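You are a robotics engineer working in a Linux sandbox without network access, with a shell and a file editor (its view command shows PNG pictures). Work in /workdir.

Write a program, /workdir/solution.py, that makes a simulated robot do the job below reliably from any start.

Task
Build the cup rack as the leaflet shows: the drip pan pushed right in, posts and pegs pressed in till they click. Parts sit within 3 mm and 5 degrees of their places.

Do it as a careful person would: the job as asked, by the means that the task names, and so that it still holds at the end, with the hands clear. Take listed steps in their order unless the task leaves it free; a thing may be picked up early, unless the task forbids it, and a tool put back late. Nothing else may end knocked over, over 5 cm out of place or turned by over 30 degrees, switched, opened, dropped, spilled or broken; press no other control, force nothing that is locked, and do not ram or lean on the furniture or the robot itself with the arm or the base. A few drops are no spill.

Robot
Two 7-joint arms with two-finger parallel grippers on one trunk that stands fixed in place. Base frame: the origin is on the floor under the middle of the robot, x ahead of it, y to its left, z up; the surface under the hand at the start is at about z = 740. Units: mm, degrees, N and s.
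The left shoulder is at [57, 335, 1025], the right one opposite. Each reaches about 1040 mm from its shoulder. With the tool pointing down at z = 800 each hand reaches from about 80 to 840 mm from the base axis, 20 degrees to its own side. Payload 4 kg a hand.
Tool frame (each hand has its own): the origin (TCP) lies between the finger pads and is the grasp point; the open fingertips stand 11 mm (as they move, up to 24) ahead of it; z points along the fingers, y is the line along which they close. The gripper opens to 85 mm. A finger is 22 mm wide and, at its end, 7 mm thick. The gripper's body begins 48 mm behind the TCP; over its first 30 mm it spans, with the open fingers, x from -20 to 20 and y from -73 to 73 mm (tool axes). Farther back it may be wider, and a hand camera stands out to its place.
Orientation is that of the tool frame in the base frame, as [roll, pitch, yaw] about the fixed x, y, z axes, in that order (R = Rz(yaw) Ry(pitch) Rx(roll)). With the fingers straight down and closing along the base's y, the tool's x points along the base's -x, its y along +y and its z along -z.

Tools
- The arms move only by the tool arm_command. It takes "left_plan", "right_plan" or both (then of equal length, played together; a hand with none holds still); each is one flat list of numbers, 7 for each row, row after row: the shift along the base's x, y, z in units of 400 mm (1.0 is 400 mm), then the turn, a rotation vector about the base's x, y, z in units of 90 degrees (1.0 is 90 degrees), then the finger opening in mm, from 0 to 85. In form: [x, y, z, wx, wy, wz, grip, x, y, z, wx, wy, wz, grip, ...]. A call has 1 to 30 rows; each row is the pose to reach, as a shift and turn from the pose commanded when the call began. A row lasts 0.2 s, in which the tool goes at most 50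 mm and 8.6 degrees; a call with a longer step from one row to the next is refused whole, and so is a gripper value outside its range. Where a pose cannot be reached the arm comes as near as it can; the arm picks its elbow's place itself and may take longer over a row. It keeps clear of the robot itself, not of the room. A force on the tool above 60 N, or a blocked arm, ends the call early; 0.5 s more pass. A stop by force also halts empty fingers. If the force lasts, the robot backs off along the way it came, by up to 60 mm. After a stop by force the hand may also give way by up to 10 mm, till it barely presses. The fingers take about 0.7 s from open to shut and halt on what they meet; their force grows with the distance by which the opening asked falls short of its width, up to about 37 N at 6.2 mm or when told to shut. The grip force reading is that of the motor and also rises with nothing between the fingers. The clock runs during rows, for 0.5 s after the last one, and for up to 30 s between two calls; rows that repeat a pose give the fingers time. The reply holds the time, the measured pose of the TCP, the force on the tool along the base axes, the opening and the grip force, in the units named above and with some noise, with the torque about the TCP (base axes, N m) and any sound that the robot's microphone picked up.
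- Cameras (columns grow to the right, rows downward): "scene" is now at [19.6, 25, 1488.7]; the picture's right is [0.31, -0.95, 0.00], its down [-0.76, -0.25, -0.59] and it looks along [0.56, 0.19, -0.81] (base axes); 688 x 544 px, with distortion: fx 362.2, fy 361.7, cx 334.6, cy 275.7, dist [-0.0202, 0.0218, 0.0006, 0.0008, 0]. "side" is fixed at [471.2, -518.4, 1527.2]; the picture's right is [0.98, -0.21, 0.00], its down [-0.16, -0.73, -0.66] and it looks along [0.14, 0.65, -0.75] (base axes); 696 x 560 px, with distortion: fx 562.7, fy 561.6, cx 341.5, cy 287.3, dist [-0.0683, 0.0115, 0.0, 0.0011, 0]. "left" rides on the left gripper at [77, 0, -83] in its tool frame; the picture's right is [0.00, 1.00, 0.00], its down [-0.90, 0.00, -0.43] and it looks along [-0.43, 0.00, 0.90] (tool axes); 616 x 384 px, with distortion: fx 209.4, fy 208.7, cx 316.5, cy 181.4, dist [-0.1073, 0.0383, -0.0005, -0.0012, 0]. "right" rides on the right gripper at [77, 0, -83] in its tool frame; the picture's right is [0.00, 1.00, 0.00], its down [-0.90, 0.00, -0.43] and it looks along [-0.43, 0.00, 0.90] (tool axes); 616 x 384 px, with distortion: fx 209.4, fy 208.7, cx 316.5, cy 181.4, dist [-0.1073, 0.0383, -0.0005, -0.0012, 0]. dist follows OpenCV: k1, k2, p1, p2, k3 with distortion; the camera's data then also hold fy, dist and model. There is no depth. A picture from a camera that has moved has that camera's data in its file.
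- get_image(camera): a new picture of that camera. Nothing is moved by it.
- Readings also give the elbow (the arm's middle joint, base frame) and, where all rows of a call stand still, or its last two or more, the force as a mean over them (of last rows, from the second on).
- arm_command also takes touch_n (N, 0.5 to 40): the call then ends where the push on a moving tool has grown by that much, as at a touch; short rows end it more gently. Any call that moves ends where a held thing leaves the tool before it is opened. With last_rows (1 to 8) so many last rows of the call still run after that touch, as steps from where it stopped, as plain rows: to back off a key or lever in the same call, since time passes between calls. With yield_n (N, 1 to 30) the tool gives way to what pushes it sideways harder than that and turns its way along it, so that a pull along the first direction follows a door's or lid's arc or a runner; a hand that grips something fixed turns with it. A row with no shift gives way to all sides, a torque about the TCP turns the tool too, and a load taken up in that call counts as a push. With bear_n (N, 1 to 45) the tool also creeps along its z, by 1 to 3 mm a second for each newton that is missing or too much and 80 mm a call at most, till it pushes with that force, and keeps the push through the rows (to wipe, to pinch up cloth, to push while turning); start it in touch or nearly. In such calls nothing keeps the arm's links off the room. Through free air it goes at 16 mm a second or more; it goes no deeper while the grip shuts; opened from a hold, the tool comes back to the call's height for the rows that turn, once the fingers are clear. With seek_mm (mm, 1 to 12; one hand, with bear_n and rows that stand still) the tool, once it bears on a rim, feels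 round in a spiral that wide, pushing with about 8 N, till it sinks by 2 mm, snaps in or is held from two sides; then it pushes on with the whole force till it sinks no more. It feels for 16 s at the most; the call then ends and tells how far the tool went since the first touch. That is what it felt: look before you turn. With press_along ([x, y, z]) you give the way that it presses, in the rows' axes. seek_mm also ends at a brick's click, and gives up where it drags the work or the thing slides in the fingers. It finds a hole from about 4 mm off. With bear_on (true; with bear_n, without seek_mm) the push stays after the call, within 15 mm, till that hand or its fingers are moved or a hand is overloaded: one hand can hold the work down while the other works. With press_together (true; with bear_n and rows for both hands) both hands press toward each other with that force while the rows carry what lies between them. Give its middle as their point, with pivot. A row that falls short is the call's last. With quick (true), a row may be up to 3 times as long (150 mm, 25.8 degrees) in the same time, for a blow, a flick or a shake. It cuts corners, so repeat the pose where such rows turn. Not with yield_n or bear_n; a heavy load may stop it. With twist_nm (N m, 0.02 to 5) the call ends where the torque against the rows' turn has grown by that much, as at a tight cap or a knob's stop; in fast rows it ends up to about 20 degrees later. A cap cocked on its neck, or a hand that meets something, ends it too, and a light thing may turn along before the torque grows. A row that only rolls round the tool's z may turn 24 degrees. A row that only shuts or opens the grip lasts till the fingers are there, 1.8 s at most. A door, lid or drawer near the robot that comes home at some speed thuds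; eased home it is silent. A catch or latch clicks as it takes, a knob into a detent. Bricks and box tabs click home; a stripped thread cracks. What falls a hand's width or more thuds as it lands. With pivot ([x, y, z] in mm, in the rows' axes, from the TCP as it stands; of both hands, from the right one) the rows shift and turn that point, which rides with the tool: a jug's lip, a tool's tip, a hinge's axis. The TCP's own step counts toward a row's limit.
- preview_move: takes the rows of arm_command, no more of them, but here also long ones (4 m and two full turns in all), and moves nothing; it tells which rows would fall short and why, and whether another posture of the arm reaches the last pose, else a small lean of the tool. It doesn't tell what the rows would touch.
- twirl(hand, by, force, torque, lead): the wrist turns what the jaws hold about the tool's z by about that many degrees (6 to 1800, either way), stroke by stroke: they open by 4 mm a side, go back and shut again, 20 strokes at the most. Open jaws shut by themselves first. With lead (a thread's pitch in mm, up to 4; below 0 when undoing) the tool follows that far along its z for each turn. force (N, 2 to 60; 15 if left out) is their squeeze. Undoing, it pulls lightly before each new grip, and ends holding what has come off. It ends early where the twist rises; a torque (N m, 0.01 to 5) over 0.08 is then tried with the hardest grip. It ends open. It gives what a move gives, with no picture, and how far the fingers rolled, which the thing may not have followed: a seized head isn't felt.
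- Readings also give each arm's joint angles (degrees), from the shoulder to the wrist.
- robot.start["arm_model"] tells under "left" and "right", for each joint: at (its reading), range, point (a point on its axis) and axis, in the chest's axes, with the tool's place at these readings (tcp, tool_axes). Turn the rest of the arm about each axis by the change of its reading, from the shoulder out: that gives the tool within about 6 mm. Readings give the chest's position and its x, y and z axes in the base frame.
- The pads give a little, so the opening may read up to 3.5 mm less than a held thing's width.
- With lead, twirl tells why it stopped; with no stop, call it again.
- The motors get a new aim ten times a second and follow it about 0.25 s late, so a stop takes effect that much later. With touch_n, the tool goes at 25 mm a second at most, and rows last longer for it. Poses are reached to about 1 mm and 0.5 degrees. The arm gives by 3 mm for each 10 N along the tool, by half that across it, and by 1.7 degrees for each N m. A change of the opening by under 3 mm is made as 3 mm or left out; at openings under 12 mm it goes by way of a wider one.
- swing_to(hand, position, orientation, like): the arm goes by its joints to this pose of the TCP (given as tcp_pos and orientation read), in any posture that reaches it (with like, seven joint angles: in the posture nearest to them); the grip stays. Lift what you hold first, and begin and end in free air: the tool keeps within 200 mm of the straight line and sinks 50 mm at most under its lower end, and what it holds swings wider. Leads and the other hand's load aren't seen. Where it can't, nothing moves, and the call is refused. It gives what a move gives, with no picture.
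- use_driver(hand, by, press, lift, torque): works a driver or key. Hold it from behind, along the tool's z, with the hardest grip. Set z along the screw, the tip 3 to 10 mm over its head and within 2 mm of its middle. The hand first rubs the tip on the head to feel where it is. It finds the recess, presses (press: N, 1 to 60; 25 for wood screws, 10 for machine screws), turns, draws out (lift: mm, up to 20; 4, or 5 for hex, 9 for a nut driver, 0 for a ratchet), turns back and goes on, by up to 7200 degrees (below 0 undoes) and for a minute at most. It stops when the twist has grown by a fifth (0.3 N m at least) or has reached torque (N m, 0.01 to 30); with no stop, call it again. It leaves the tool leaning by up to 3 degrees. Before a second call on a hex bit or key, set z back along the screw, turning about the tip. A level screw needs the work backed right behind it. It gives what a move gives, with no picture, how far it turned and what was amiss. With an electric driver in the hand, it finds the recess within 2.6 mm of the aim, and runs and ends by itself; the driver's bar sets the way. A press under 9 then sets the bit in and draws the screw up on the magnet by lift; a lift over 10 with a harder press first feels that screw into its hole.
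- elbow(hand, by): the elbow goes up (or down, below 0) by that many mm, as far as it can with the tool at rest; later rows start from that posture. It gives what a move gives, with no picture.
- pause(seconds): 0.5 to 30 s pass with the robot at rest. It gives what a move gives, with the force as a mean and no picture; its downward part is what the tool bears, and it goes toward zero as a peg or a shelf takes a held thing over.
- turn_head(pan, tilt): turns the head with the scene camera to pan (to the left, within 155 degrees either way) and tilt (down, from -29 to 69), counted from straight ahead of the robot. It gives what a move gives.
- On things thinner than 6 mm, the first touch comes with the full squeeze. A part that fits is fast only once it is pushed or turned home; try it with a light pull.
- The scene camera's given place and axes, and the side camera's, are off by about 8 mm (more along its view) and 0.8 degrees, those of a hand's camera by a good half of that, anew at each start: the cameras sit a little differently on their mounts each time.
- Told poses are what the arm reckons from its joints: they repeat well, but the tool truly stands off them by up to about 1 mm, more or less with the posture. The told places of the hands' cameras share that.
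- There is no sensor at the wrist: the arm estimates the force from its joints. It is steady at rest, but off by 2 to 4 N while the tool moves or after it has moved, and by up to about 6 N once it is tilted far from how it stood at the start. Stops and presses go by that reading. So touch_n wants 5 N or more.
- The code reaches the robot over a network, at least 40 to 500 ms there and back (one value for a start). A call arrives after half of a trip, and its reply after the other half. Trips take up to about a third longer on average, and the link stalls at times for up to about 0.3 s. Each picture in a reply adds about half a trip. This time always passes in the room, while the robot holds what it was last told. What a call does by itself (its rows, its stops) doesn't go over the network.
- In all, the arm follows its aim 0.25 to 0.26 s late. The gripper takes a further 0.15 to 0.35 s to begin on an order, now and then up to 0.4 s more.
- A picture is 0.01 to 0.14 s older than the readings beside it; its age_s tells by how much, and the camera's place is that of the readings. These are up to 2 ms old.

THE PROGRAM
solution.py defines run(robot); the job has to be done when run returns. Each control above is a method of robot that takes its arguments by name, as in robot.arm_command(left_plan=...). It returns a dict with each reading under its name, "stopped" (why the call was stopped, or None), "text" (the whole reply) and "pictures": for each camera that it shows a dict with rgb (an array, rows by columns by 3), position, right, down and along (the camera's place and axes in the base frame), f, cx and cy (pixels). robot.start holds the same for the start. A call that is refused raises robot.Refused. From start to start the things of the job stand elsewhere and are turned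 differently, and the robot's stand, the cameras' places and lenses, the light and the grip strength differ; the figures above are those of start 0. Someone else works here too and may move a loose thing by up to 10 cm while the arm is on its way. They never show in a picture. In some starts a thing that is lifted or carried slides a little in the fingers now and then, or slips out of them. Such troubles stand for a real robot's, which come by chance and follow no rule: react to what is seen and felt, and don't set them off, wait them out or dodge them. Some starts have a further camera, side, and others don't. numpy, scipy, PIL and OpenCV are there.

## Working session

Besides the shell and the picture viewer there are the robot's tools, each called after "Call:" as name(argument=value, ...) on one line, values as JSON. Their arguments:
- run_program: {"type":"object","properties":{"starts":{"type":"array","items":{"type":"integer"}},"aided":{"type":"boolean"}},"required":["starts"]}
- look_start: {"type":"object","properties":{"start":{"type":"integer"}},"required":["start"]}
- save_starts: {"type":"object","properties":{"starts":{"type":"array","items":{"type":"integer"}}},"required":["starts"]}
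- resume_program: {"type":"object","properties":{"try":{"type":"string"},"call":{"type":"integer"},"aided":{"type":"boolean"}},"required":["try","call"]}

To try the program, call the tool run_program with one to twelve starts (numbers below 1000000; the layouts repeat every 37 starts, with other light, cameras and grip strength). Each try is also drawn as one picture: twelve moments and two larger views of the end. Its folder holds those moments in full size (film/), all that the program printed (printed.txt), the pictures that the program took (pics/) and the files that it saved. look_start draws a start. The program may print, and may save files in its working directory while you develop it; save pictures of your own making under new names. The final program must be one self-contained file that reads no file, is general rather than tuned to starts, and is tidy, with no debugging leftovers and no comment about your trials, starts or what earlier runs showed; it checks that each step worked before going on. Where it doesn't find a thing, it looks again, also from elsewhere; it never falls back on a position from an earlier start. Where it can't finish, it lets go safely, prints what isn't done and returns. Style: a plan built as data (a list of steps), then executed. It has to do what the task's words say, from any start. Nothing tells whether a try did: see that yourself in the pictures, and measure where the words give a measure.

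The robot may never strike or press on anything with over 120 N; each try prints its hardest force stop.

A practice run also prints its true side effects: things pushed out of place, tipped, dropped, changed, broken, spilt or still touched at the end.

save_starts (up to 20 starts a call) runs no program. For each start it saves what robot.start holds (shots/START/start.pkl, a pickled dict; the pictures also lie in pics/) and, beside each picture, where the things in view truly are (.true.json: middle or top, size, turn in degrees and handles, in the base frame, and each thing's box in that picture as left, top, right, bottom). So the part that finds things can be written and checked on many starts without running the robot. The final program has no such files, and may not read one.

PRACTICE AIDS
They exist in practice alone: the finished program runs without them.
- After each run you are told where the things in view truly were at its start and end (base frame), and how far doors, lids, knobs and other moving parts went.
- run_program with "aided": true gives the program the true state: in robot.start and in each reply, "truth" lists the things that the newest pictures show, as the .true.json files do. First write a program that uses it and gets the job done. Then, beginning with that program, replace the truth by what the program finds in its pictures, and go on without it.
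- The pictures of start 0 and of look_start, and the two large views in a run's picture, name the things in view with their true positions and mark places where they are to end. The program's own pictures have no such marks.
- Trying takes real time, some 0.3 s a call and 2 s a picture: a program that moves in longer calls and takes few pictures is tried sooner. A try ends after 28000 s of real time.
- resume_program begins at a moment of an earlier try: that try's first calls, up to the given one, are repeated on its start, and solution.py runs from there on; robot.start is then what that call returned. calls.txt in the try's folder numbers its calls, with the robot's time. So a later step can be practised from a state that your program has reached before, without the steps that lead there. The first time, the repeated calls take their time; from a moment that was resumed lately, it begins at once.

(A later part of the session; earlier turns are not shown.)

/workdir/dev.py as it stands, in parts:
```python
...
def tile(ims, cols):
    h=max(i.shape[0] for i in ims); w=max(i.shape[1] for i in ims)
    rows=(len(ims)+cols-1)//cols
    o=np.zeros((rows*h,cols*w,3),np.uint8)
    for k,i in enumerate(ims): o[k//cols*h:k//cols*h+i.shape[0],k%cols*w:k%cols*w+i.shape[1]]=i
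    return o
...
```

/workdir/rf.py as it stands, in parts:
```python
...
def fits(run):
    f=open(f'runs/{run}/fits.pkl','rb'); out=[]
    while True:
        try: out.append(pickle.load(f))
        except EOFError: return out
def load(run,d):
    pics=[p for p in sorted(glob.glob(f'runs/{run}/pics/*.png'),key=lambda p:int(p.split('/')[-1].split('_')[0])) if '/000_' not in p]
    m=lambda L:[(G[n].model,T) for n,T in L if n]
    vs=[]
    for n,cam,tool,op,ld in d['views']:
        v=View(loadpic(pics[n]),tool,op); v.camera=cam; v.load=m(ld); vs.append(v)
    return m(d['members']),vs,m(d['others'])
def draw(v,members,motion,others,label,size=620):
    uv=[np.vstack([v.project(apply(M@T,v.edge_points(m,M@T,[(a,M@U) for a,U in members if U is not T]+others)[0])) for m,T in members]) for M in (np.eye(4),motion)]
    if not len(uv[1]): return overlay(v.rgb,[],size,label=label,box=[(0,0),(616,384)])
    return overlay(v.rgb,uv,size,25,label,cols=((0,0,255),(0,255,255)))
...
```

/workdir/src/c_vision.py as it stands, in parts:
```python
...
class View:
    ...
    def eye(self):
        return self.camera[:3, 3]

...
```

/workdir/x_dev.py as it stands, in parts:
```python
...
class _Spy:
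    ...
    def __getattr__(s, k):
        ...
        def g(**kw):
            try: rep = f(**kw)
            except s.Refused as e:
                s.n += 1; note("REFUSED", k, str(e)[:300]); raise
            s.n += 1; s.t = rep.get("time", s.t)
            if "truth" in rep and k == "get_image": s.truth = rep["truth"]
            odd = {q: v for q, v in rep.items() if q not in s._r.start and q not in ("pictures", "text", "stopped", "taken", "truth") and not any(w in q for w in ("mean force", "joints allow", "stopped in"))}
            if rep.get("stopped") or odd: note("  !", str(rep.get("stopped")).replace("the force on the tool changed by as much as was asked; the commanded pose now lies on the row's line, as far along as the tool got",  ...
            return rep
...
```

```bash
cd /workdir && cat > lg.sh <<'EOF'
#!/bin/bash
# lg.sh run : short story of a run
for d in runs/$1*; do echo "== $d"; grep -E "SETBACK|DROP|REFUSED|Error|DONE|site|clear|  ! |leg " $d/log.txt | grep -v "'heard': 'snap'}" | sed -E 's/the commanded pose is now the measured one//; s/stopped in row [0-9]+ //; s/ +/ /g' | awk '/DONE/{printf "%s ", $4; next} / leg /{printf "%s ", "."; next} {print substr($0,1,'${2:-170}')}'; echo; done
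EOF
chmod +x lg.sh; ./lg.sh 011; cat v/o1.txt | cut -c1-400; cat v/o2.txt | sed -E 's/ (post|tier|divi):[lr][0-9]+\/[0-9]+\([0-9]\)//g; s/ peg:[lr](0|12)\/(0|12)\([0-9]\)/./g' | cut -c1-250
```

```text
== runs/011_start0
#21 19s site 14.24 [400.0 120.0] -140.00
#22 37s ! None {'right hand out of reach, approached as far as the arm can': 'row 1'}
#33 60s ! None {'left hand out of reach, approached as far as the arm can': 'row 1'}
base . . drip . #80 141s ! None {'left hand out of reach, approached as far as the arm can': 'row 1'}
saucer . #91 162s ! None {'right hand out of reach, approached as far as the arm can': 'row 1'}
chopstick . divider . post . #151 256s ! None {'right hand out of reach, approached as far as the arm can': 'row 1'}
post . post . post . #206 342s SETBACK the upper tier is not in the fingers as it should be
#207 343s ! None {'left hand out of reach, approached as far as the arm can': 'row 1'}
#209 350s ! (left hand): touch 
. #234 392s ! None {'right hand out of reach, approached as far as the arm can': 'row 1'}
#246 415s SETBACK the base is not where it was
. #285 489s SETBACK the base is not where it was
#287 496s ! (left hand): touch 
. #324 561s SETBACK the base is not where it was
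#325 562s ! None {'left hand out of reach, approached as far as the arm can': 'row 1'}
#331 577s ! None {'left hand out of reach, approached as far as the arm can': 'row 1'}
. #366 643s ! None {'left hand out of reach, approached as far as the arm can': 'row 1'}
#368 646s SETBACK the base is not where it was
#369 648s ! None {'left hand out of reach, approached as far as the arm can': 'row 1'}
. #411 717s ! (left hand): touch 
#412 725s ! (left hand): it sank and bears again, or is held from two sides; {'the left tool went since the first touch': [3.3, 7.2, -19.1]}
#418 732s ! (left hand): touch 
#419 740s ! (left hand): it sank and bears again, or is held from two sides; {'the left tool went since the first touch': [-1.8, 1.7, -20.0]}
#429 754s SETBACK the base is not where it was

== runs/011_start12
#21 28s site 22.60 [300.0 160.0] 90.00
base . #37 81s ! None {'right hand out of reach, approached as far as the arm can': 'row 1'}
#50 116s ! (left hand): touch 
. drip . #79 174s ! None {'left hand out of reach, approached as far as the arm can': 'row 1'}
#86 188s ! (left hand): touch 
#87 196s ! (left hand): it sank and bears again, or is held from two sides; {'the left tool went since the first touch': [-3.6, 1.2, -20.9]}
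saucer . #91 202s ! None {'left hand out of reach, approached as far as the arm can': 'row 1'}
#113 249s ! (right hand): touch 
#118 257s ! (right hand): touch 
#119 258s SETBACK the chopstick holder does not go in
#122 270s ! (right hand): touch 
. #160 346s ! None {'right hand out of reach, approached as far as the arm can': 'row 1'}
chopstick . divider . post . post . post . #253 529s ! (right hand): touch 
#254 546s ! None {'the right tool went since the first touch': [0.2, 0.3, -0.5]}
#265 567s SETBACK the base is not where it was
#266 570s ! None {'right hand out of reach, approached as far as the arm can': 'row 1'}
. #297 639s ! None {'right hand out of reach, approached as far as the arm can': 'row 1'}
#305 652s ! None {'right hand out of reach, approached as far as the arm can': 'row 1'}
#308 660s SETBACK the base is not where it was
. #347 751s ! None {'right hand out of reach, approached as far as the arm can': 'row 1'}
#350 758s SETBACK the base is not where it was
#351 762s ! None {'right hand out of reach, approached as far as the arm can': 'row 1'}
#354 772s ! (right hand): touch 
#357 777s ! None {'right hand out of reach, approached as far as the arm can': 'row 1'}
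. #391 848s SETBACK the base is not where it was
#394 859s ! (right hand): touch 
. #422 921s ! None {'right hand out of reach, approached as far as the arm can': 'row 1'}
#431 941s ! None {'right hand out of reach, approached as far as the arm can': 'row 1'}
#434 948s SETBACK the base is not where it was
#435 951s ! None {'right hand out of reach, approached as far as the arm can': 'row 1'}

== runs/011_start2
#21 26s site 38.13 [400.0 -60.0] -130.00
#21 26s clear peg 90.00
#22 45s ! None {'left hand out of reach, approached as far as the arm can': 'row 1'}
#32 67s ! (right hand): the held thing left the tool; 
#32 67s DROP peg [322.2 137.3 774.7] [484.7 -42.3 749.9]
#32 67s SETBACK the peg has slipped out of the fingers
#57 106s site 32.85 [360.0 -40.0] 0.00
base . #75 155s ! None {'right hand out of reach, approached as far as the arm can': 'row 1'}
#85 176s ! (right hand): touch 
. drip . saucer . #130 268s ! (right hand): the held thing left the tool; 
#130 268s DROP chopstick holder [788.5 -264.2 776.1] [788.0 -264.3 740.0]
#130 268s SETBACK the chopstick holder has slipped out of the fingers
. chopstick . divider . #192 386s ! None {'left hand out of reach, approached as far as the arm can': 'row 1'}
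post . post . #240 480s ! (right hand): touch 
post . #255 507s ! (right hand): touch 
#257 509s ! (right hand): the force on the tool passed its limit at 67 N (the readings are from after the stop); {'stops so far': '1, the hardest at 67 N'}
#258 510s ! (right hand): touch {'stops so far': '1, the hardest at 67 N'}
#259 528s ! None {'the right tool went since the first touch': [-0.3, -0.2, -0.1], 'stops so far': '1, the hardest at 67 N'}
#260 530s ! None {'stops so far': '1, the hardest at 67 N'}
#261 532s ! (right hand): the force on the tool passed its limit at 62 N (the readings are from after the stop); {'stops so far': '2, the hardest at 67 N'}
#262 533s ! (right hand): touch {'stops so far': '2, the hardest at 67 N'}
#264 535s ! (right hand): the force on the tool passed its limit at 62 N (the readings are from after the stop); {'stops so far': '3, the hardest at 67 N'}
#265 536s ! (right hand): touch {'stops so far': '3, the hardest at 67 N'}
#266 551s ! None {'the right tool went since the first touch': [32.0, -2.4, -77.7], 'stops so far': '3, the hardest at 67 N'}
#267 554s ! None {'stops so far': '3, the hardest at 67 N'}
#268 555s ! None {'stops so far': '3, the hardest at 67 N'}
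#269 556s ! (right hand): touch {'stops so far': '3, the hardest at 67 N'}
#270 556s SETBACK the base is not where it was
#271 560s ! None {'stops so far': '3, the hardest at 67 N'}
#272 563s ! None {'stops so far': '3, the hardest at 67 N'}
#273 565s ! None {'stops so far': '3, the hardest at 67 N'}
#274 566s ! None {'stops so far': '3, the hardest at 67 N'}
#275 572s ! None {'stops so far': '3, the hardest at 67 N'}
#276 574s ! None {'stops so far': '3, the hardest at 67 N'}
#277 578s ! None {'stops so far': '3, the hardest at 67 N'}
#280 582s ! None {'stops so far': '3, the hardest at 67 N'}
#283 587s ! None {'stops so far': '3, the hardest at 67 N'}
#286 591s ! None {'stops so far': '3, the hardest at 67 N'}
#289 595s ! None {'stops so far': '3, the hardest at 67 N'}
#292 600s ! None {'stops so far': '3, the hardest at 67 N'}
#295 604s ! None {'stops so far': '3, the hardest at 67 N'}
#297 604s SETBACK no post is to be seen
#298 619s ! None {'stops so far': '3, the hardest at 67 N'}
#299 624s ! None {'stops so far': '3, the hardest at 67 N'}
#302 627s ! None {'stops so far': '3, the hardest at 67 N'}
#305 632s ! None {'stops so far': '3, the hardest at 67 N'}
#308 636s ! None {'stops so far': '3, the hardest at 67 N'}
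#311 640s ! None {'stops so far': '3, the hardest at 67 N'}
#314 645s ! None {'stops so far': '3, the hardest at 67 N'}
#317 648s ! None {'stops so far': '3, the hardest at 67 N'}
#319 648s SETBACK no post is to be seen
#320 662s ! None {'stops so far': '3, the hardest at 67 N'}
#321 666s ! None {'stops so far': '3, the hardest at 67 N'}
#324 670s ! None {'stops so far': '3, the hardest at 67 N'}
#327 675s ! None {'stops so far': '3, the hardest at 67 N'}
#330 678s ! None {'stops so far': '3, the hardest at 67 N'}
#333 682s ! None {'stops so far': '3, the hardest at 67 N'}
#336 687s ! None {'stops so far': '3, the hardest at 67 N'}
#339 692s ! None {'stops so far': '3, the hardest at 67 N'}
#341 692s SETBACK no post is to be seen
#342 701s ! None {'left hand out of reach, approached as far as the arm can': 'row 1', 'stops so far': '3, the hardest at 67 N'}
#343 707s ! None {'stops so far': '3, the hardest at 67 N'}
#344 708s ! None {'stops so far': '3, the hardest at 67 N'}
#345 710s ! None {'right hand out of reach, approached as far as the arm can': 'row 1', 'stops so far': '3, the hardest at 67 N'}
#346 716s ! None {'stops so far': '3, the hardest at 67 N'}
#347 717s ! None {'stops so far': '3, the hardest at 67 N'}

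== runs/011_start20
#21 23s site 12.92 [340.0 120.0] 80.00
#34 65s ! (left hand): touch 
base . #38 71s ! None {'left hand out of reach, approached as far as the arm can': 'row 1'}
#47 90s ! None {'right hand out of reach, approached as far as the arm can': 'row 3 (row 3: joint 4 at its end (1 is at the shoulder); short by 44.0 mm and 3.0 degrees)'}
#48 92s ! None {'right hand out of reach, approached as far as the arm can': 'row 1 (row 1: joint 4 at its end (1 is at the shoulder); short by 24.0 mm and 2.0 degrees)'}
#49 92s REFUSED swing_to it found no way there; nothing moved
#50 94s ! None {'right hand out of reach, approached as far as the arm can': 'row 1 (row 1: joint 4 at its end (1 is at the shoulder); short by 23.0 mm and 3.0 degrees)'}
#50 94s SETBACK the right hand does not get to its place
#52 98s ! (right hand): touch 
. #77 136s ! None {'left hand out of reach, approached as far as the arm can': 'row 1'}
#88 158s ! None {'right hand out of reach, approached as far as the arm can': 'row 3 (row 3: joint 4 at its end (1 is at the shoulder); short by 22.0 mm and 2.0 degrees)'
#89 160s ! None {'right hand out of reach, approached as far as the arm can': 'row 1 (row 1: joint 4 at its end (1 is at the shoulder); short by 24.0 mm and 3.0 degrees)'
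#90 160s REFUSED swing_to it found no way there; nothing moved
drip . #110 206s ! None {'left hand out of reach, approached as far as the arm can': 'row 1'}
#111 208s ! (left hand): the held thing left the tool; {'heard': 'thud'}
#111 208s DROP saucer comb [856.8 555.6 949.9] [869.2 566.4 740.0]
#111 208s SETBACK the saucer comb has slipped out of the fingers
. #137 251s ! None {'right hand out of reach, approached as far as the arm can': 'row 1'}
#147 272s ! (left hand): the held thing left the tool; {'heard': 'thud'}
#147 272s DROP saucer comb [868.3 560.3 942.7] [869.1 563.1 740.0]
#147 272s SETBACK the saucer comb has slipped out of the fingers
. #174 320s ! None {'left hand out of reach, approached as far as the arm can': 'row 1'}
saucer . chopstick . #209 387s ! None {'right hand out of reach, approached as far as the arm can': 'row 1'}
#219 410s ! (left hand): the held thing left the tool; 
#219 410s DROP divider [557.8 120.7 814.9] [651.3 149.0 744.0]
#219 410s SETBACK the divider has slipped out of the fingers
#244 444s SETBACK no divider is to be seen
#266 480s SETBACK no divider is to be seen
#267 486s ! None {'left hand out of reach, approached as far as the arm can': 'row 1'}
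#270 495s ! None {'right hand out of reach, approached as far as the arm can': 'row 1'}

== runs/011_start5
#21 20s site 10.86 [440.0 60.0] -130.00
base . . #60 103s ! None {'right hand out of reach, approached as far as the arm can': 'row 1'}
drip . #79 144s ! None {'left hand out of reach, approached as far as the arm can': 'row 1'}
#84 150s ! (left hand): touch 
#85 156s ! (left hand): it sank and bears again, or is held from two sides; {'the left tool went since the first touch': [-4.1, 0.0, -23.1]}
saucer . #90 168s ! None {'right hand out of reach, approached as far as the arm can': 'row 1'}
chopstick . #108 195s ! None {'left hand out of reach, approached as far as the arm can': 'row 1'}
divider . #125 221s ! None {'left hand out of reach, approached as far as the arm can': 'row 1'}
post . post . post . #178 304s ! None {'right hand out of reach, approached as far as the arm can': 'row 1'}
#191 322s ! (right hand): touch 
#192 339s ! None {'the right tool went since the first touch': [-0.1, 0.4, -0.8]}
#198 346s ! (right hand): touch 
#199 363s ! None {'the right tool went since the first touch': [-0.1, 0.1, 0.0]}
#203 368s SETBACK the base is not where it was
. #242 439s SETBACK the base is not where it was
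. #280 508s SETBACK the base is not where it was
#281 510s ! None {'right hand out of reach, approached as far as the arm can': 'row 1'}
#287 528s ! None {'right hand out of reach, approached as far as the arm can': 'row 1'}
. #324 595s SETBACK the base is not where it was
#326 601s ! (right hand): touch 
#350 630s SETBACK no post is to be seen
#372 668s SETBACK no post is to be seen
#373 678s ! None {'left hand out of reach, approached as far as the arm can': 'row 1'}

== runs/011_start9
#21 22s site 62.55 [360.0 -20.0] 0.00
#21 22s clear peg 90.00
#37 68s clear peg 94.79
#54 103s ! None {'left hand out of reach, approached as far as the arm can': 'row 1'}
#64 120s ! (left hand): touch 
base . #77 142s ! (left hand): touch 
. #81 147s ! None {'left hand out of reach, approached as far as the arm can': 'row 1'}
#90 164s ! None {'left hand out of reach, approached as far as the arm can': 'row 1'}
drip . #111 210s SETBACK the base is not where it was
. #150 285s ! None {'left hand out of reach, approached as far as the arm can': 'row 1'}
saucer . chopstick . #179 343s ! None {'left hand out of reach, approached as far as the arm can': 'row 1'}
divider . #196 373s ! None {'left hand out of reach, approached as far as the arm can': 'row 1'}
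post . #215 406s ! None {'left hand out of reach, approached as far as the arm can': 'row 1'}
post . #247 460s ! (right hand): touch 
post . #264 494s SETBACK the base is not where it was
. #302 567s SETBACK the base is not where it was
. #340 637s SETBACK the base is not where it was
#341 639s ! None {'right hand out of reach, approached as far as the arm can': 'row 1'}
. #370 692s ! None {'right hand out of reach, approached as far as the arm can': 'row 1'}
#380 708s SETBACK the base is not where it was
#381 710s ! None {'right hand out of reach, approached as far as the arm can': 'row 1'}
#383 717s ! (right hand): touch 
. #410 762s ! None {'right hand out of reach, approached as far as the arm can': 'row 1'}
#419 774s SETBACK the base is not where it was

6 there is no way to bring the peg to its place [440. 100.] -150
[509. -52. 750.] -77 [(0, 0, 1000), (32, 3, 1000), (0, 0, 1000), (32, 3, 1000), (0, 0, 1000), (0, 0, 1000), (0, 0, 1000), (0, 0, 1000)]
8 there is no way to bring the carrying bar to its place [360.  80.] 90
[786. 114. 740.] -17 [(0, 1000, 0), (16, 1000, 0), (16, 1000, 0), (32, 1000, 0), (32, 1000, 0), (0, 1000, 0), (16, 1000, 0), (16, 1000, 0), (32, 1000, 0), (32, 1000, 0)]
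11 there is no way to bring the peg to its place [340. 160.] 90
[ 507. -120.  750.] 79 [(0, 0, 1000), (32, 3, 1000), (0, 0, 1000), (32, 3, 1000), (0, 0, 1000), (0, 0, 1000), (0, 0, 1000), (0, 0, 1000)]
26 there is no way to bring the peg to its place [460. 140.] -40
[ 537. -158.  750.] 98 [(0, 0, 1000), (32, 3, 1000), (0, 0, 1000), (32, 3, 1000), (0, 0, 1000), (0, 0, 1000), (0, 0, 1000), (0, 0, 1000)]
[ 524. -238.  750.] 84 [(0, 0, 1000), (32, 3, 1000), (0, 0, 1000), (32, 3, 1000), (0, 0, 1000), (0, 9, 1000), (0, 0, 1000), (0, 3, 1000)]
29 there is no way to bring the peg to its place [420. 140.] -130
[ 537. -105.  750.] 52 [(0, 0, 1000), (32, 3, 1000), (0, 0, 1000), (32, 3, 1000), (0, 0, 1000), (0, 0, 1000), (0, 0, 1000), (0, 0, 1000)]
13 36s base:r16> pan:r16> pan:l16/16(7) comb:l16/16(1) hold:r16/16(1) peg:l32>. peg:r32>. FAIL there is no way to bring the peg to its place
14 32s bar:l0> base:l16> pan:r16> pan:l0/0(17) comb:l32/32(31) hold:r0/0(2) peg:r32>. FAIL there is no way to bring the peg to its place
15 29s bar:l16> base:l16> pan:r0> pan:r16/16(7) comb:l32/32(14) hold:r32/32(6). peg:r32>. peg:r0> peg:l45>. bar:l0/0(0) bar:l0/0(2)
16 40s bar:r0> base:l16> pan:r16> pan:r0/0(17) comb:l16/16(1) hold:r0/0(0) peg:r32>. peg:r0> peg:r45>. FAIL there is no way to bring the peg to its place
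17 26s base:r16> pan:l32/32(13) comb:l32/32(17) hold:r0/0(0) peg:r45>. FAIL there is no way to bring the peg to its place
18 7s bar:l0> base:l16> pan:r0> pan:l16/16(7) comb:l16/16(1) FAIL there is no way to bring the chopstick holder to its place
32 54s base:l16> pan:r0/0(16) comb:l0/0(5) hold:r0/0(1) peg:l0> peg:l45>. peg:l32>. peg:r0> peg:r45>. bar:l0/0(0) bar:l16/16(3)
33 39s base:l16> pan:r16> pan:r0/0(16) comb:l16/16(11) hold:r32/32(6) peg:r32>. peg:l0> peg:r45>. FAIL there is no way to bring the peg to its place
34 23s base:l16> pan:r0/0(20) comb:l32/32(6) hold:r0/0(0). peg:l32>. peg:r32>. bar:l0/0(0) bar:r16/16(4)
35 26s base:l16> pan:r0/0(16) comb:l16/16(1) hold:r0/0(0) peg:r32>. FAIL there is no way to bring the peg to its place
36 25s base:l16> pan:l32> pan:r16/16(7) comb:l16/16(1) hold:r0/0(2) peg:r32>. FAIL there is no way to bring the peg to its place
```

```bash
cd /workdir && sed -i 's/"stopped in"/"stopped in", "stops so far"/' x_dev.py; grep -n -E "^#(2[01]|22|23|24|3[2-5]) " runs/011_start0/log.txt | grep -v found | cut -c1-200; echo; grep -E "^#(19[89]|20[0-9]|23[6-9]|24[0-6]) " runs/011_start0/log.txt | grep -v check | cut -c1-200; echo; grep -E "^#(10[4-9]|11[01]|14[1-7]|21[2-9]) " runs/011_start20/log.txt | cut -c1-200
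```

```text
18:#21 19s site 14.24 [400.0 120.0] -140.00
19:#22 37s   ! None {'right hand out of reach, approached as far as the arm can': 'row 1'}
20:#22 37s elbow [22.9 32.5 20.1 69.9 -10.8 79.4 -93.8]
21:#22 37s    path 26.38 1040.82
22:#24 44s travel right [440.0 -620.0 1040.0] (0.83 0.37) [-46.1 24.3 -13.6 77.4 5.6 78.6 122.7]
23:#24 44s    path 14.80 1010.30
28:#32 58s hold base 0.72 [1.0 0.3 -0.0 -0.1 0.5 0.0] 0.81 [1.1 0.3 -1.2 0.4 0.4 0.1] 2.90
29:#32 58s       true-est [0.5 0.3 0.7] tilt 0/0.3 yaw 0.2
30:#33 60s   ! None {'left hand out of reach, approached as far as the arm can': 'row 1'}
31:#33 60s elbow [13.7 41.7 -12.2 91.9 32.8 45.7 89.9]
32:#33 60s    path 20.81 831.00
33:#34 62s travel left [433.9 74.2 820.7] (0.56 0.22) [37.0 36.4 -12.2 106.7 36.7 42.4 64.5]
34:#35 62s hold base 0.74 [0.2 -0.0 -0.0 0.1 -0.0 0.1] 0.78 [0.2 0.0 -1.3 0.7 -0.1 0.1] 2.90
35:#35 62s       true-est [0.1 0.6 0.0] tilt 1/0.3 yaw 0.0

#198 330s travel left [571.7 606.4 829.3] (1.65 0.30) [-25.2 48.2 6.5 73.8 -5.4 58.3 127.4]
#199 330s locate upper tier 0.84 [0.6 0.3 0.0 -0.0 -0.0 0.0]
#201 334s lower [0.4 0.4 -0.1] [-2.1 2.7 -1.9]
#202 335s grip 19.10 [-1.8 2.5 -1.5] 37.00
#204 336s hold upper tier 0.74 [-0.0 0.1 -0.0 -0.1 0.6 0.3] 0.80 [0.1 0.0 -0.6 -0.1 0.3 0.3] 19.10
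#204 336s       true-est [-0.2 0.0 0.5] tilt 0/0.3 yaw -0.1
#204 336s vantage 52.04 128.06
#204 336s    path 109.30 1014.92
#205 342s travel left [327.8 108.8 1010.2] (0.29 0.56) [85.0 10.4 54.7 106.1 -9.8 68.5 -70.1]
#206 342s hold upper tier 0.29 [0.1 -0.0 -0.0 -0.0 -0.1 0.0] 0.32 [1.2 -0.2 -0.3 -0.5 -0.8 0.0] 19.10
#206 342s       true-est [-244.2 -498.0 194.5] tilt 0/0.3 yaw -42.1
#206 342s SETBACK the upper tier is not in the fingers as it should be
#207 343s   ! None {'left hand out of reach, approached as far as the arm can': 'row 1'}
#207 343s elbow [84.9 10.4 54.7 106.1 -9.8 68.5 -70.1]
#207 343s    path 90.03 1010.30
#208 347s travel left [572.3 606.6 805.3] (0.65 0.62) [-31.3 50.6 -5.5 74.1 5.5 55.5 118.9]
#209 350s   ! stopped in row 8 (left hand): touch 
#209 350s lower [-0.1 0.4 -10.6] [-1.1 0.4 -2.3]
#236 398s travel right [440.0 -620.0 1040.0] (1.36 0.22) [-44.0 24.4 -10.3 77.1 4.4 78.9 123.5]
#236 398s    path 21.89 1010.40
#237 401s travel left [572.0 606.8 829.3] (0.61 0.50) [-17.1 49.6 22.5 73.7 -19.7 60.6 -43.3]
#238 401s locate upper tier 0.85 [0.2 0.4 0.0 -0.0 -0.0 0.0]
#240 404s lower [-0.1 0.3 0.5] [-1.5 1.0 0.2]
#241 406s grip 19.10 [-1.3 0.8 0.5] 36.90
#243 407s hold upper tier 0.63 [0.6 0.0 -0.0 -0.0 0.3 0.0] 0.78 [1.1 0.0 -1.1 -0.1 -0.5 -0.0] 19.10
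#243 407s       true-est [0.1 0.4 -0.0] tilt 0/0.2 yaw 0.0
#243 407s vantage 45.12 104.66
#243 407s    path 61.54 1039.32
#245 415s travel left [521.8 -3.6 1035.8] (0.75 0.39) [23.3 40.0 -28.3 54.6 17.2 88.7 91.1]
#246 415s hold upper tier 0.73 [-0.1 0.1 -0.0 -0.1 0.1 0.0] 0.74 [-0.2 0.1 -0.1 -0.1 0.0 -0.0] 19.10
#246 415s       true-est [0.4 0.2 -0.6] tilt 0/0.2 yaw 0.1
#246 415s locate base 0.34 [-1.2 -2.4 -0.0 -0.0 -0.0 -0.0]
#246 415s SETBACK the base is not where it was
#246 415s    path 35.99 1035.90

#104 196s locate saucer comb 0.81 [0.1 -0.0 -0.0 0.0 0.0 -0.1]
#106 200s lower [0.2 -0.1 -0.2] [-1.0 -0.2 -0.9]
#107 202s grip 70.90 [-0.9 -0.6 -1.7] 27.20
#109 203s hold saucer comb 0.70 [0.1 -0.0 0.0 0.1 0.1 0.0] 0.73 [-0.2 0.0 0.6 0.3 0.2 0.0] 70.90
#109 203s       true-est [0.8 0.4 -0.8] tilt 0/0.3 yaw -0.0
#109 203s vantage 58.00 326.52
#110 206s   ! None {'left hand out of reach, approached as far as the arm can': 'row 1'}
#110 206s elbow [-16.5 66.4 11.9 44.2 -30.7 42.3 -143.7]
#110 206s    path 400.82 1053.24
#111 208s   ! stopped in row 4 (left hand): the held thing left the tool; the commanded pose is now the measured one {'heard': 'thud'}
#111 208s travel left [451.5 2.1 925.7] (685.49 81.70) [-15.7 56.7 16.0 33.2 -27.5 62.3 -150.0]
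#111 208s DROP saucer comb [856.8 555.6 949.9] [869.2 566.4 740.0]
#111 208s SETBACK the saucer comb has slipped out of the fingers
#141 262s locate saucer comb 0.84 [0.8 -0.0 0.0 0.0 0.0 -0.0]
#143 266s lower [1.0 1.3 3.6] [-1.8 -0.4 -1.6]
#144 268s grip 72.00 [-1.6 -0.5 -1.4] 26.80
#146 269s hold saucer comb 0.47 [-0.0 -0.1 -0.0 0.3 2.9 -0.2] 0.78 [3.6 -0.1 -2.1 0.4 0.2 -0.0] 72.00
#146 269s       true-est [0.0 0.1 -0.7] tilt 0/0.2 yaw -0.4
#146 269s vantage 117.28 518.21
#146 269s    path 513.46 1068.76
#147 272s   ! stopped in row 4 (left hand): the held thing left the tool; the commanded pose is now the measured one {'heard': 'thud'}
#147 272s travel left [224.2 0.2 921.9] (849.93 85.19) [-25.0 62.9 -20.4 23.2 4.9 66.0 24.9]
#147 272s DROP saucer comb [868.3 560.3 942.7] [869.1 563.1 740.0]
#147 272s SETBACK the saucer comb has slipped out of the fingers
#212 399s travel left [652.2 161.1 904.5] (0.41 0.32) [6.1 49.2 12.1 66.5 -43.0 74.2 -68.4]
#213 399s locate divider 0.70 [0.4 -0.7 -0.0 0.0 0.0 0.2]
#213 399s   own 0.78 [0.0 0.2 0.0 0.4 -0.0 -0.1]
#215 403s lower [0.1 -0.4 1.1] [0.4 -0.9 1.7]
#216 405s grip 2.90 [-0.4 -0.4 0.9] 21.80
#218 406s hold divider 0.78 [0.0 0.0 -0.0 -0.0 0.1 0.0] 0.82 [0.6 -0.0 -0.9 -0.3 1.4 -0.2] 2.90
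#218 406s       true-est [0.1 0.9 0.6] tilt 0/0.6 yaw 0.7
#218 406s vantage 322.43 340.53
#218 406s    path 37.04 960.73
#219 410s   ! stopped in row 12 (left hand): the held thing left the tool; the commanded pose is now the measured one 
#219 410s travel left [360.7 235.8 956.7] (214.31 107.24) [22.7 43.4 7.0 68.3 -11.7 80.8 -19.6]
#219 410s DROP divider [557.8 120.7 814.9] [651.3 149.0 744.0]
#219 410s SETBACK the divider has slipped out of the fingers
```

```bash
cd /workdir && grep -E "^#(18[5-9]|19[0-9]|20[0-3]) " runs/011_start5/log.txt | cut -c1-200; echo; grep -E "^#(24[89]|25[0-9]|26[01]) " runs/011_start2/log.txt | cut -c1-200; sed -n 22,24p runs/011_start0/calls.txt | cut -c1-600
```

```text
#185 313s hold post 0.65 [-0.1 0.1 -0.0 -0.0 0.3 0.0] 0.66 [-0.3 0.2 -0.0 0.0 0.4 -0.0] 12.50
#185 313s       true-est [0.4 0.9 0.1] tilt 1/0.4
#185 313s vantage 367.79 378.75
#185 313s    path 54.85 971.37
#186 317s travel right [463.8 177.3 958.4] (1.62 0.32) [55.9 52.4 14.8 40.4 -12.1 87.9 -84.8]
#187 317s hold post 0.66 [-0.0 0.0 -0.0 0.0 0.0 -0.0] 0.70 [-1.2 0.4 1.2 0.3 0.5 -0.0] 12.50
#187 317s       true-est [-0.3 0.8 -0.4] tilt 1/0.3
#187 317s locate base 0.69 [-0.3 -0.5 0.0 -0.0 0.0 0.1]
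#188 320s lower [-0.5 0.5 0.3] [0.3 0.7 -0.1]
#189 320s hold post 0.69 [-0.0 0.0 -0.0 0.0 0.0 -0.0] 0.72 [-1.1 0.4 1.1 0.3 0.5 -0.0] 12.50
#189 320s       true-est [-0.4 1.1 -0.1] tilt 0/0.3
#189 320s locate base 0.55 [-2.1 -0.4 0.0 -0.0 0.0 0.2]
#191 322s   ! stopped in row 4 (right hand): touch 
#191 322s lower [-0.0 0.4 -20.9] [0.1 -0.1 -0.1]
#192 339s   ! None {'the right tool went since the first touch': [-0.1, 0.4, -0.8]}
#193 341s press 18.67 [-1.1 -0.9 -18.7] [-1.1 -3.2 29.3] False
#195 343s lower [-0.2 -0.3 7.3] [1.4 -0.3 9.8]
#196 343s hold post 0.58 [0.0 0.0 0.0 -0.1 1.8 0.0] 0.68 [-0.5 -0.2 3.5 -0.5 1.5 0.0] 12.50
#196 343s       true-est [-0.4 0.6 2.1] tilt 2/1.7
#196 343s locate base 0.46 [-1.4 3.5 0.0 0.0 0.0 0.5]
#198 346s   ! stopped in row 3 (right hand): touch 
#198 346s lower [1.0 1.7 -16.4] [0.8 -0.3 0.0]
#199 363s   ! None {'the right tool went since the first touch': [-0.1, 0.1, 0.0]}
#200 365s press 16.28 [0.9 0.3 -16.4] [-4.5 -3.2 29.8] False
#202 368s lower [0.4 0.4 9.4] [-1.5 0.9 5.9]
#203 368s hold post 0.55 [0.0 -0.0 0.0 0.0 -1.4 -0.0] 0.67 [-1.7 0.2 -1.0 0.2 -0.5 -0.0] 12.50
#203 368s       true-est [0.7 0.1 1.1] tilt 2/0.7
#203 368s locate base 0.36 [-0.4 -0.1 0.0 -0.0 0.0 -0.8]
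#203 368s SETBACK the base is not where it was
#203 368s    path 88.52 969.42

#248 497s lower [-0.7 -0.4 -0.0] [0.6 0.3 0.9]
#249 498s grip 12.50 [0.6 0.2 1.0] 22.70
#251 500s hold post 0.55 [-0.0 0.3 -0.0 -0.3 1.0 0.1] 0.66 [0.9 0.4 1.3 -0.4 0.5 0.1] 12.50
#251 500s       true-est [2.1 -0.4 -1.4] tilt 0/0.2
#251 500s vantage 131.90 192.25
#251 500s    path 37.32 955.87
#252 504s travel right [254.2 -95.5 953.8] (0.52 0.37) [46.2 12.9 11.1 113.1 -16.5 65.8 -41.8]
#253 504s hold post 0.67 [-0.0 -0.1 -0.0 0.0 -0.0 -0.0] 0.68 [0.1 -0.4 -0.1 -0.1 -0.1 0.1] 12.50
#253 504s       true-est [0.8 0.4 -1.5] tilt 1/0.1
#253 504s locate base 0.68 [-0.2 2.9 0.0 -0.0 0.0 0.2]
#253 504s    path 0.80 954.20
#254 506s travel right [252.7 -94.2 938.2] (0.98 0.30) [45.7 14.3 10.7 115.0 -17.6 62.6 -39.7]
#255 507s   ! stopped in row 4 (right hand): touch 
#255 507s lower [-0.3 -0.3 -18.3] [1.5 -2.1 0.0]
#256 507s hold post 0.67 [-0.0 -0.0 -0.0 -0.0 -0.0 0.0] 0.69 [0.5 -0.2 -0.6 -0.2 -0.3 0.1] 12.50
#256 507s       true-est [1.2 -0.1 -0.6] tilt 1/0.4
#256 507s locate base 0.52 [-0.9 4.6 0.0 -0.0 0.0 0.2]
#257 509s   ! stopped in row 2 (right hand): the force on the tool passed its limit at 67 N (the readings are from after the stop); the commanded pose is now the measured one {'stops so far': '1, the 
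#258 510s   ! stopped in row 2 (right hand): touch {'stops so far': '1, the hardest at 67 N'}
#258 510s lower [-9.7 -0.8 -69.5] [-0.8 -1.9 1.8]
#259 528s   ! None {'the right tool went since the first touch': [-0.3, -0.2, -0.1], 'stops so far': '1, the hardest at 67 N'}
#260 530s   ! None {'stops so far': '1, the hardest at 67 N'}
#260 530s press 46.35 [-11.5 -1.7 -68.8] [1.2 -4.7 28.1] False
#261 532s   ! stopped in row 2 (right hand): the force on the tool passed its limit at 62 N (the readings are from after the stop); the commanded pose is now the measured one {'stops so far': '2, the 
22 37.4 s elbow
23 42.6 s arm_command
24 43.6 s arm_command
```

```bash
cd /workdir && python3 - <<'EOF'
from rf import *
ims=[]
for run,calls in (('011_start0',[206,246]),('011_start5',[189,203]),('011_start2',[253,256]),('011_start9',[111,264]),('011_start12',[252,265])):
    for c in calls:
        ds=[d for d in fits(run) if d['call']==c]
        ds=[d for d in ds if d['members'][0][0]=='BASE'] or ds
        if not ds: continue
        d=ds[0]; me,vs,ot=load(run,d); ims.append(draw(vs[-1],me,d['motion'],ot,f"{run[4:]} #{d['call']} {d['members'][0][0]} {d['score']:.2f}",600))
cv2.imwrite('v/a.png',tile(ims,3))
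EOF
```

```text
(no output)
```

View /workdir/v/a.png

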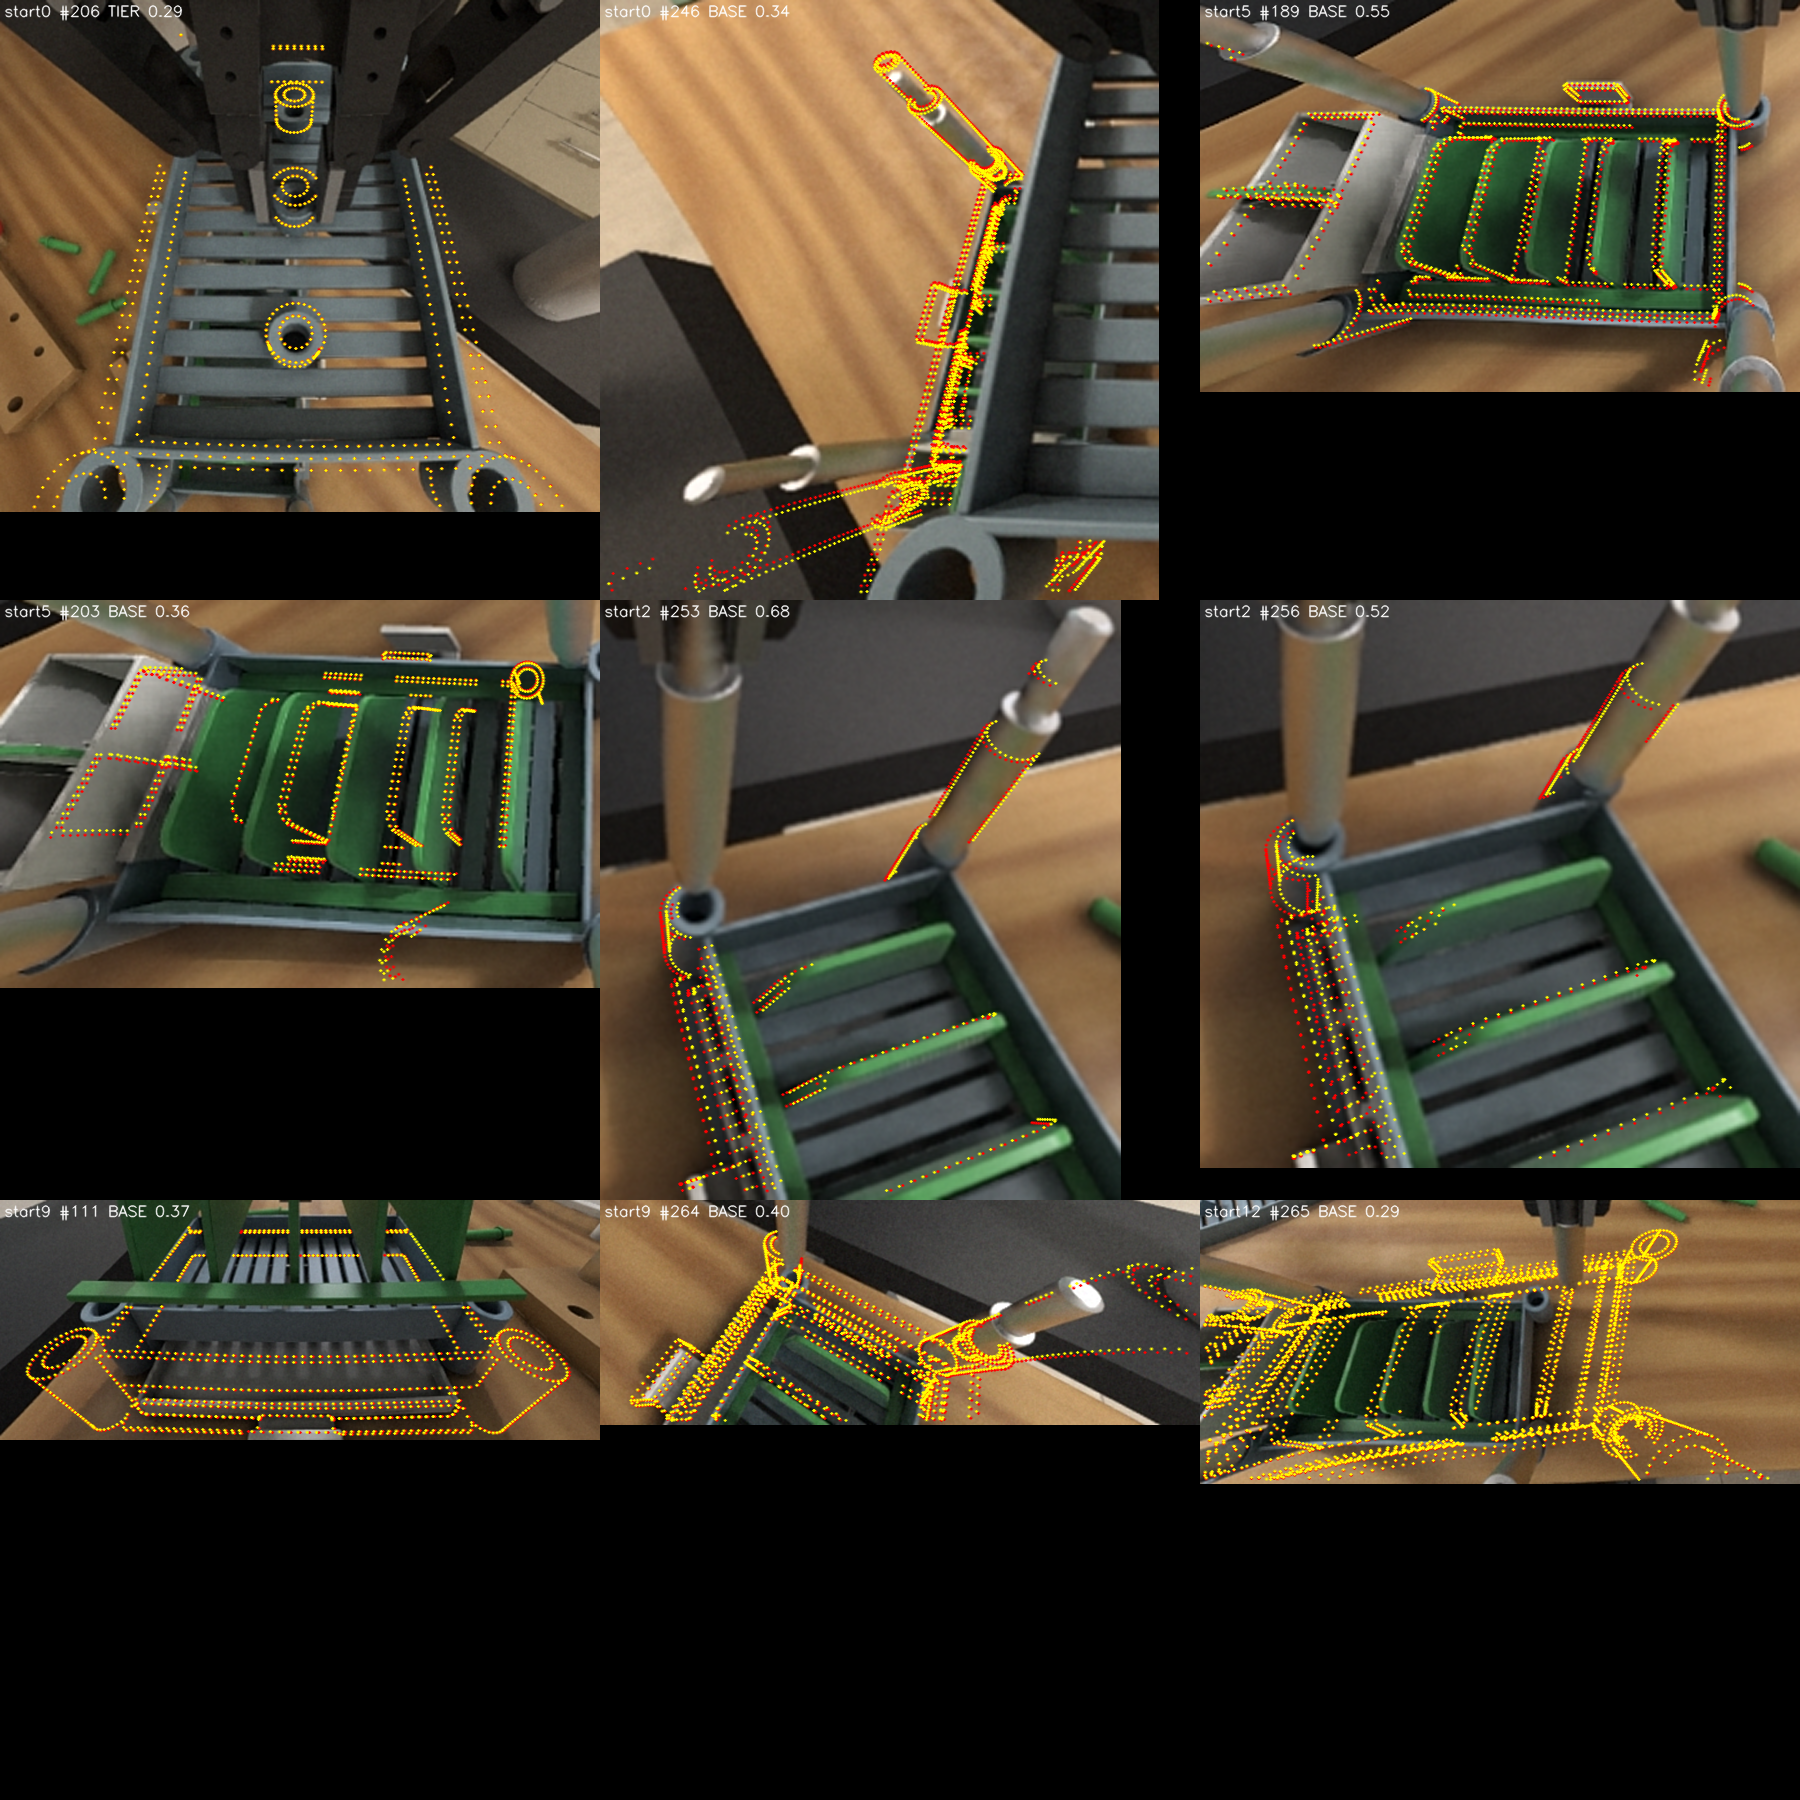

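```bash
cd /workdir && python3 - <<'EOF'
from rf import *
for run in ('011_start5','011_start9','011_start12'):
    out=[]
    for d in fits(run):
        if d['members'][0][0]=='BASE':
            R=d['members'][0][1][:3,:3]; out.append((d['call'],float('%.1g'%abs(R@R.T-np.eye(3)).max())))
    print(run,out[::3][:12])
EOF
f(){ grep -E "^#($2) " runs/$1/log.txt | grep -v -E "path|vantage|elbow|out of reach" | sed -E 's/ +/ /g' | cut -c1-130; echo; }
f 011_start9 "9[1-9]|10[01]"; f 011_start12 "8[1-7]|10[7-9]|11[0-4]"; f 011_start5 "8[0-5]"; grep -l "left the tool" runs/0{08,09,10}*/log.txt
```

```text
011_start5 [(25, 5e-15), (32, 2e-15), (59, 4e-13), (82, 1e-11), (101, 3e-10), (137, 4e-06), (154, 0.0001), (171, 0.003), (189, 0.08), (242, 0.5), (324, 0.9)]
011_start9 [(56, 9e-19), (63, 3e-15), (92, 1e-13), (153, 3e-11), (170, 8e-10), (206, 1e-05), (226, 0.0003), (243, 0.008), (262, 0.2), (340, 0.9)]
011_start12 [(25, 4e-15), (32, 2e-15), (62, 2e-13), (84, 6e-12), (159, 5e-10), (196, 7e-06), (215, 0.0002), (233, 0.005), (251, 0.1), (308, 3.0), (434, 3.0)]
#91 167s travel left [358.5 -71.3 854.2] (0.68 0.33) [42.7 37.8 -15.7 92.5 11.2 50.1 27.8]
#92 167s hold drip pan 0.61 [-0.1 -0.0 -0.0 0.0 0.2 0.0] 0.66 [-1.2 0.1 0.9 -0.4 0.5 -0.3] 40.00
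#92 167s true-est [0.2 -1.3 -2.0] tilt 2/0.5 yaw 0.2
#92 167s locate base 0.82 [0.7 1.4 -0.0 0.0 0.0 0.1]
#93 169s travel left [359.4 -230.0 800.8] (0.51 0.31) [55.7 57.8 -13.6 60.2 12.3 62.5 21.3]
#94 171s lower [-0.2 0.5 0.5] [0.6 0.7 0.4]
#95 171s hold drip pan 0.65 [-0.1 -0.0 -0.0 0.0 0.0 0.1] 0.69 [-1.4 0.2 1.1 -0.3 0.6 -0.2] 40.00
#95 171s true-est [-0.2 -1.9 -2.4] tilt 1/0.2 yaw 0.2
#97 179s lower [0.6 0.1 -0.3] [-0.7 -1.2 3.0]
#97 179s press -2.85 [0.6 -2.9 -0.3] [-0.7 -1.2 3.0] False
#100 182s locate base 0.41 [-0.0 3.3 -0.0 -0.0 0.0 -0.7]
#100 182s seated 0.86 [-0.6 0.9 0.0 0.1 -0.0 0.8]
#100 182s DONE drip pan true-est [-0.0 -1.5 -0.0] tilt 0/0.0 yaw 0.9 | host true-est [0.7 26.9 -0.0] tilt 0/0.0 yaw -0.1
#100 182s leg saucer comb 5.69 left [-0.0 7.8 44.5] 32.00 1

#81 182s travel left [304.3 159.1 867.2] (0.75 0.32) [-2.0 41.6 -37.1 103.9 6.2 69.5 -37.7]
#82 182s hold saucer comb 0.33 [0.4 -0.2 0.0 0.0 -3.3 -0.0] 0.76 [1.8 -0.3 3.5 -0.1 -1.9 -0.1] 4.10
#82 182s true-est [1.3 -0.4 -0.7] tilt 3/2.2 yaw 0.2
#82 182s locate base 0.65 [0.2 0.2 0.1 0.0 -0.0 0.0]
#83 185s lower [-0.2 -0.1 -0.0] [-0.9 1.6 -1.7]
#84 185s hold saucer comb 0.77 [-0.0 -0.0 0.0 0.0 0.2 0.0] 0.77 [-0.0 -0.0 0.0 0.0 0.3 0.0] 4.10
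#84 185s true-est [1.0 0.6 -1.3] tilt 0/0.4 yaw -0.2
#84 185s locate base 0.60 [-0.4 -1.3 0.0 -0.0 0.0 0.0]
#86 188s ! stopped in row 5 (left hand): touch 
#86 188s lower [0.0 -0.2 -23.2] [-1.5 2.4 0.4]
#87 196s ! stopped in row 3 (left hand): it sank and bears again, or is held from two sides; the commanded pose is now the measure
#87 196s press 1.06 [3.6 -1.6 -1.1] [-2.2 2.8 0.6] False
#108 241s lower [-0.5 0.6 -3.8] [-1.5 -4.9 7.2]
#108 241s press 3.34 [-0.5 0.6 -3.3] [-1.5 -4.9 7.2] False
#110 244s lower [0.1 0.1 -0.2] [-0.2 -3.2 -0.5]
#111 244s hold chopstick holder 0.73 [-0.0 0.0 -0.0 0.0 -0.0 0.0] 0.73 [0.0 0.0 -0.1 0.0 -0.0 -0.0] 2.90
#111 244s true-est [-1.6 0.0 -2.7] tilt 1/0.1 yaw -0.2
#113 249s ! stopped in row 9 (right hand): touch 
#113 249s lower [-0.5 0.4 -4.0] [0.0 -0.1 3.1]
#113 249s press 3.54 [-0.5 0.4 -3.5] [0.0 -0.1 3.1] False

#80 146s travel left [438.6 53.3 872.0] (0.89 0.27) [63.8 38.5 12.5 96.5 28.1 56.9 -121.6]
#81 148s lower [-0.5 0.6 0.4] [-0.3 -0.6 -2.4]
#82 148s hold saucer comb 0.69 [0.1 -0.0 0.0 0.0 0.1 0.1] 0.70 [0.1 0.3 0.2 0.3 0.0 0.4] 70.80
#82 148s true-est [-0.5 0.6 -0.3] tilt 0/0.0 yaw -0.3
#82 148s locate base 0.84 [0.2 -0.6 -0.0 -0.0 0.0 0.1]
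#84 150s ! stopped in row 5 (left hand): touch 
#84 150s lower [-1.0 0.2 -25.0] [-0.2 -0.4 -1.1]
#85 156s ! stopped in row 3 (left hand): it sank and bears again, or is held from two sides; the commanded pose is now the measure
#85 156s press 0.92 [3.9 0.2 -0.9] [0.9 0.6 -0.4] False

runs/009_start0/log.txt
runs/009_start2/log.txt
runs/010_start0/log.txt
```

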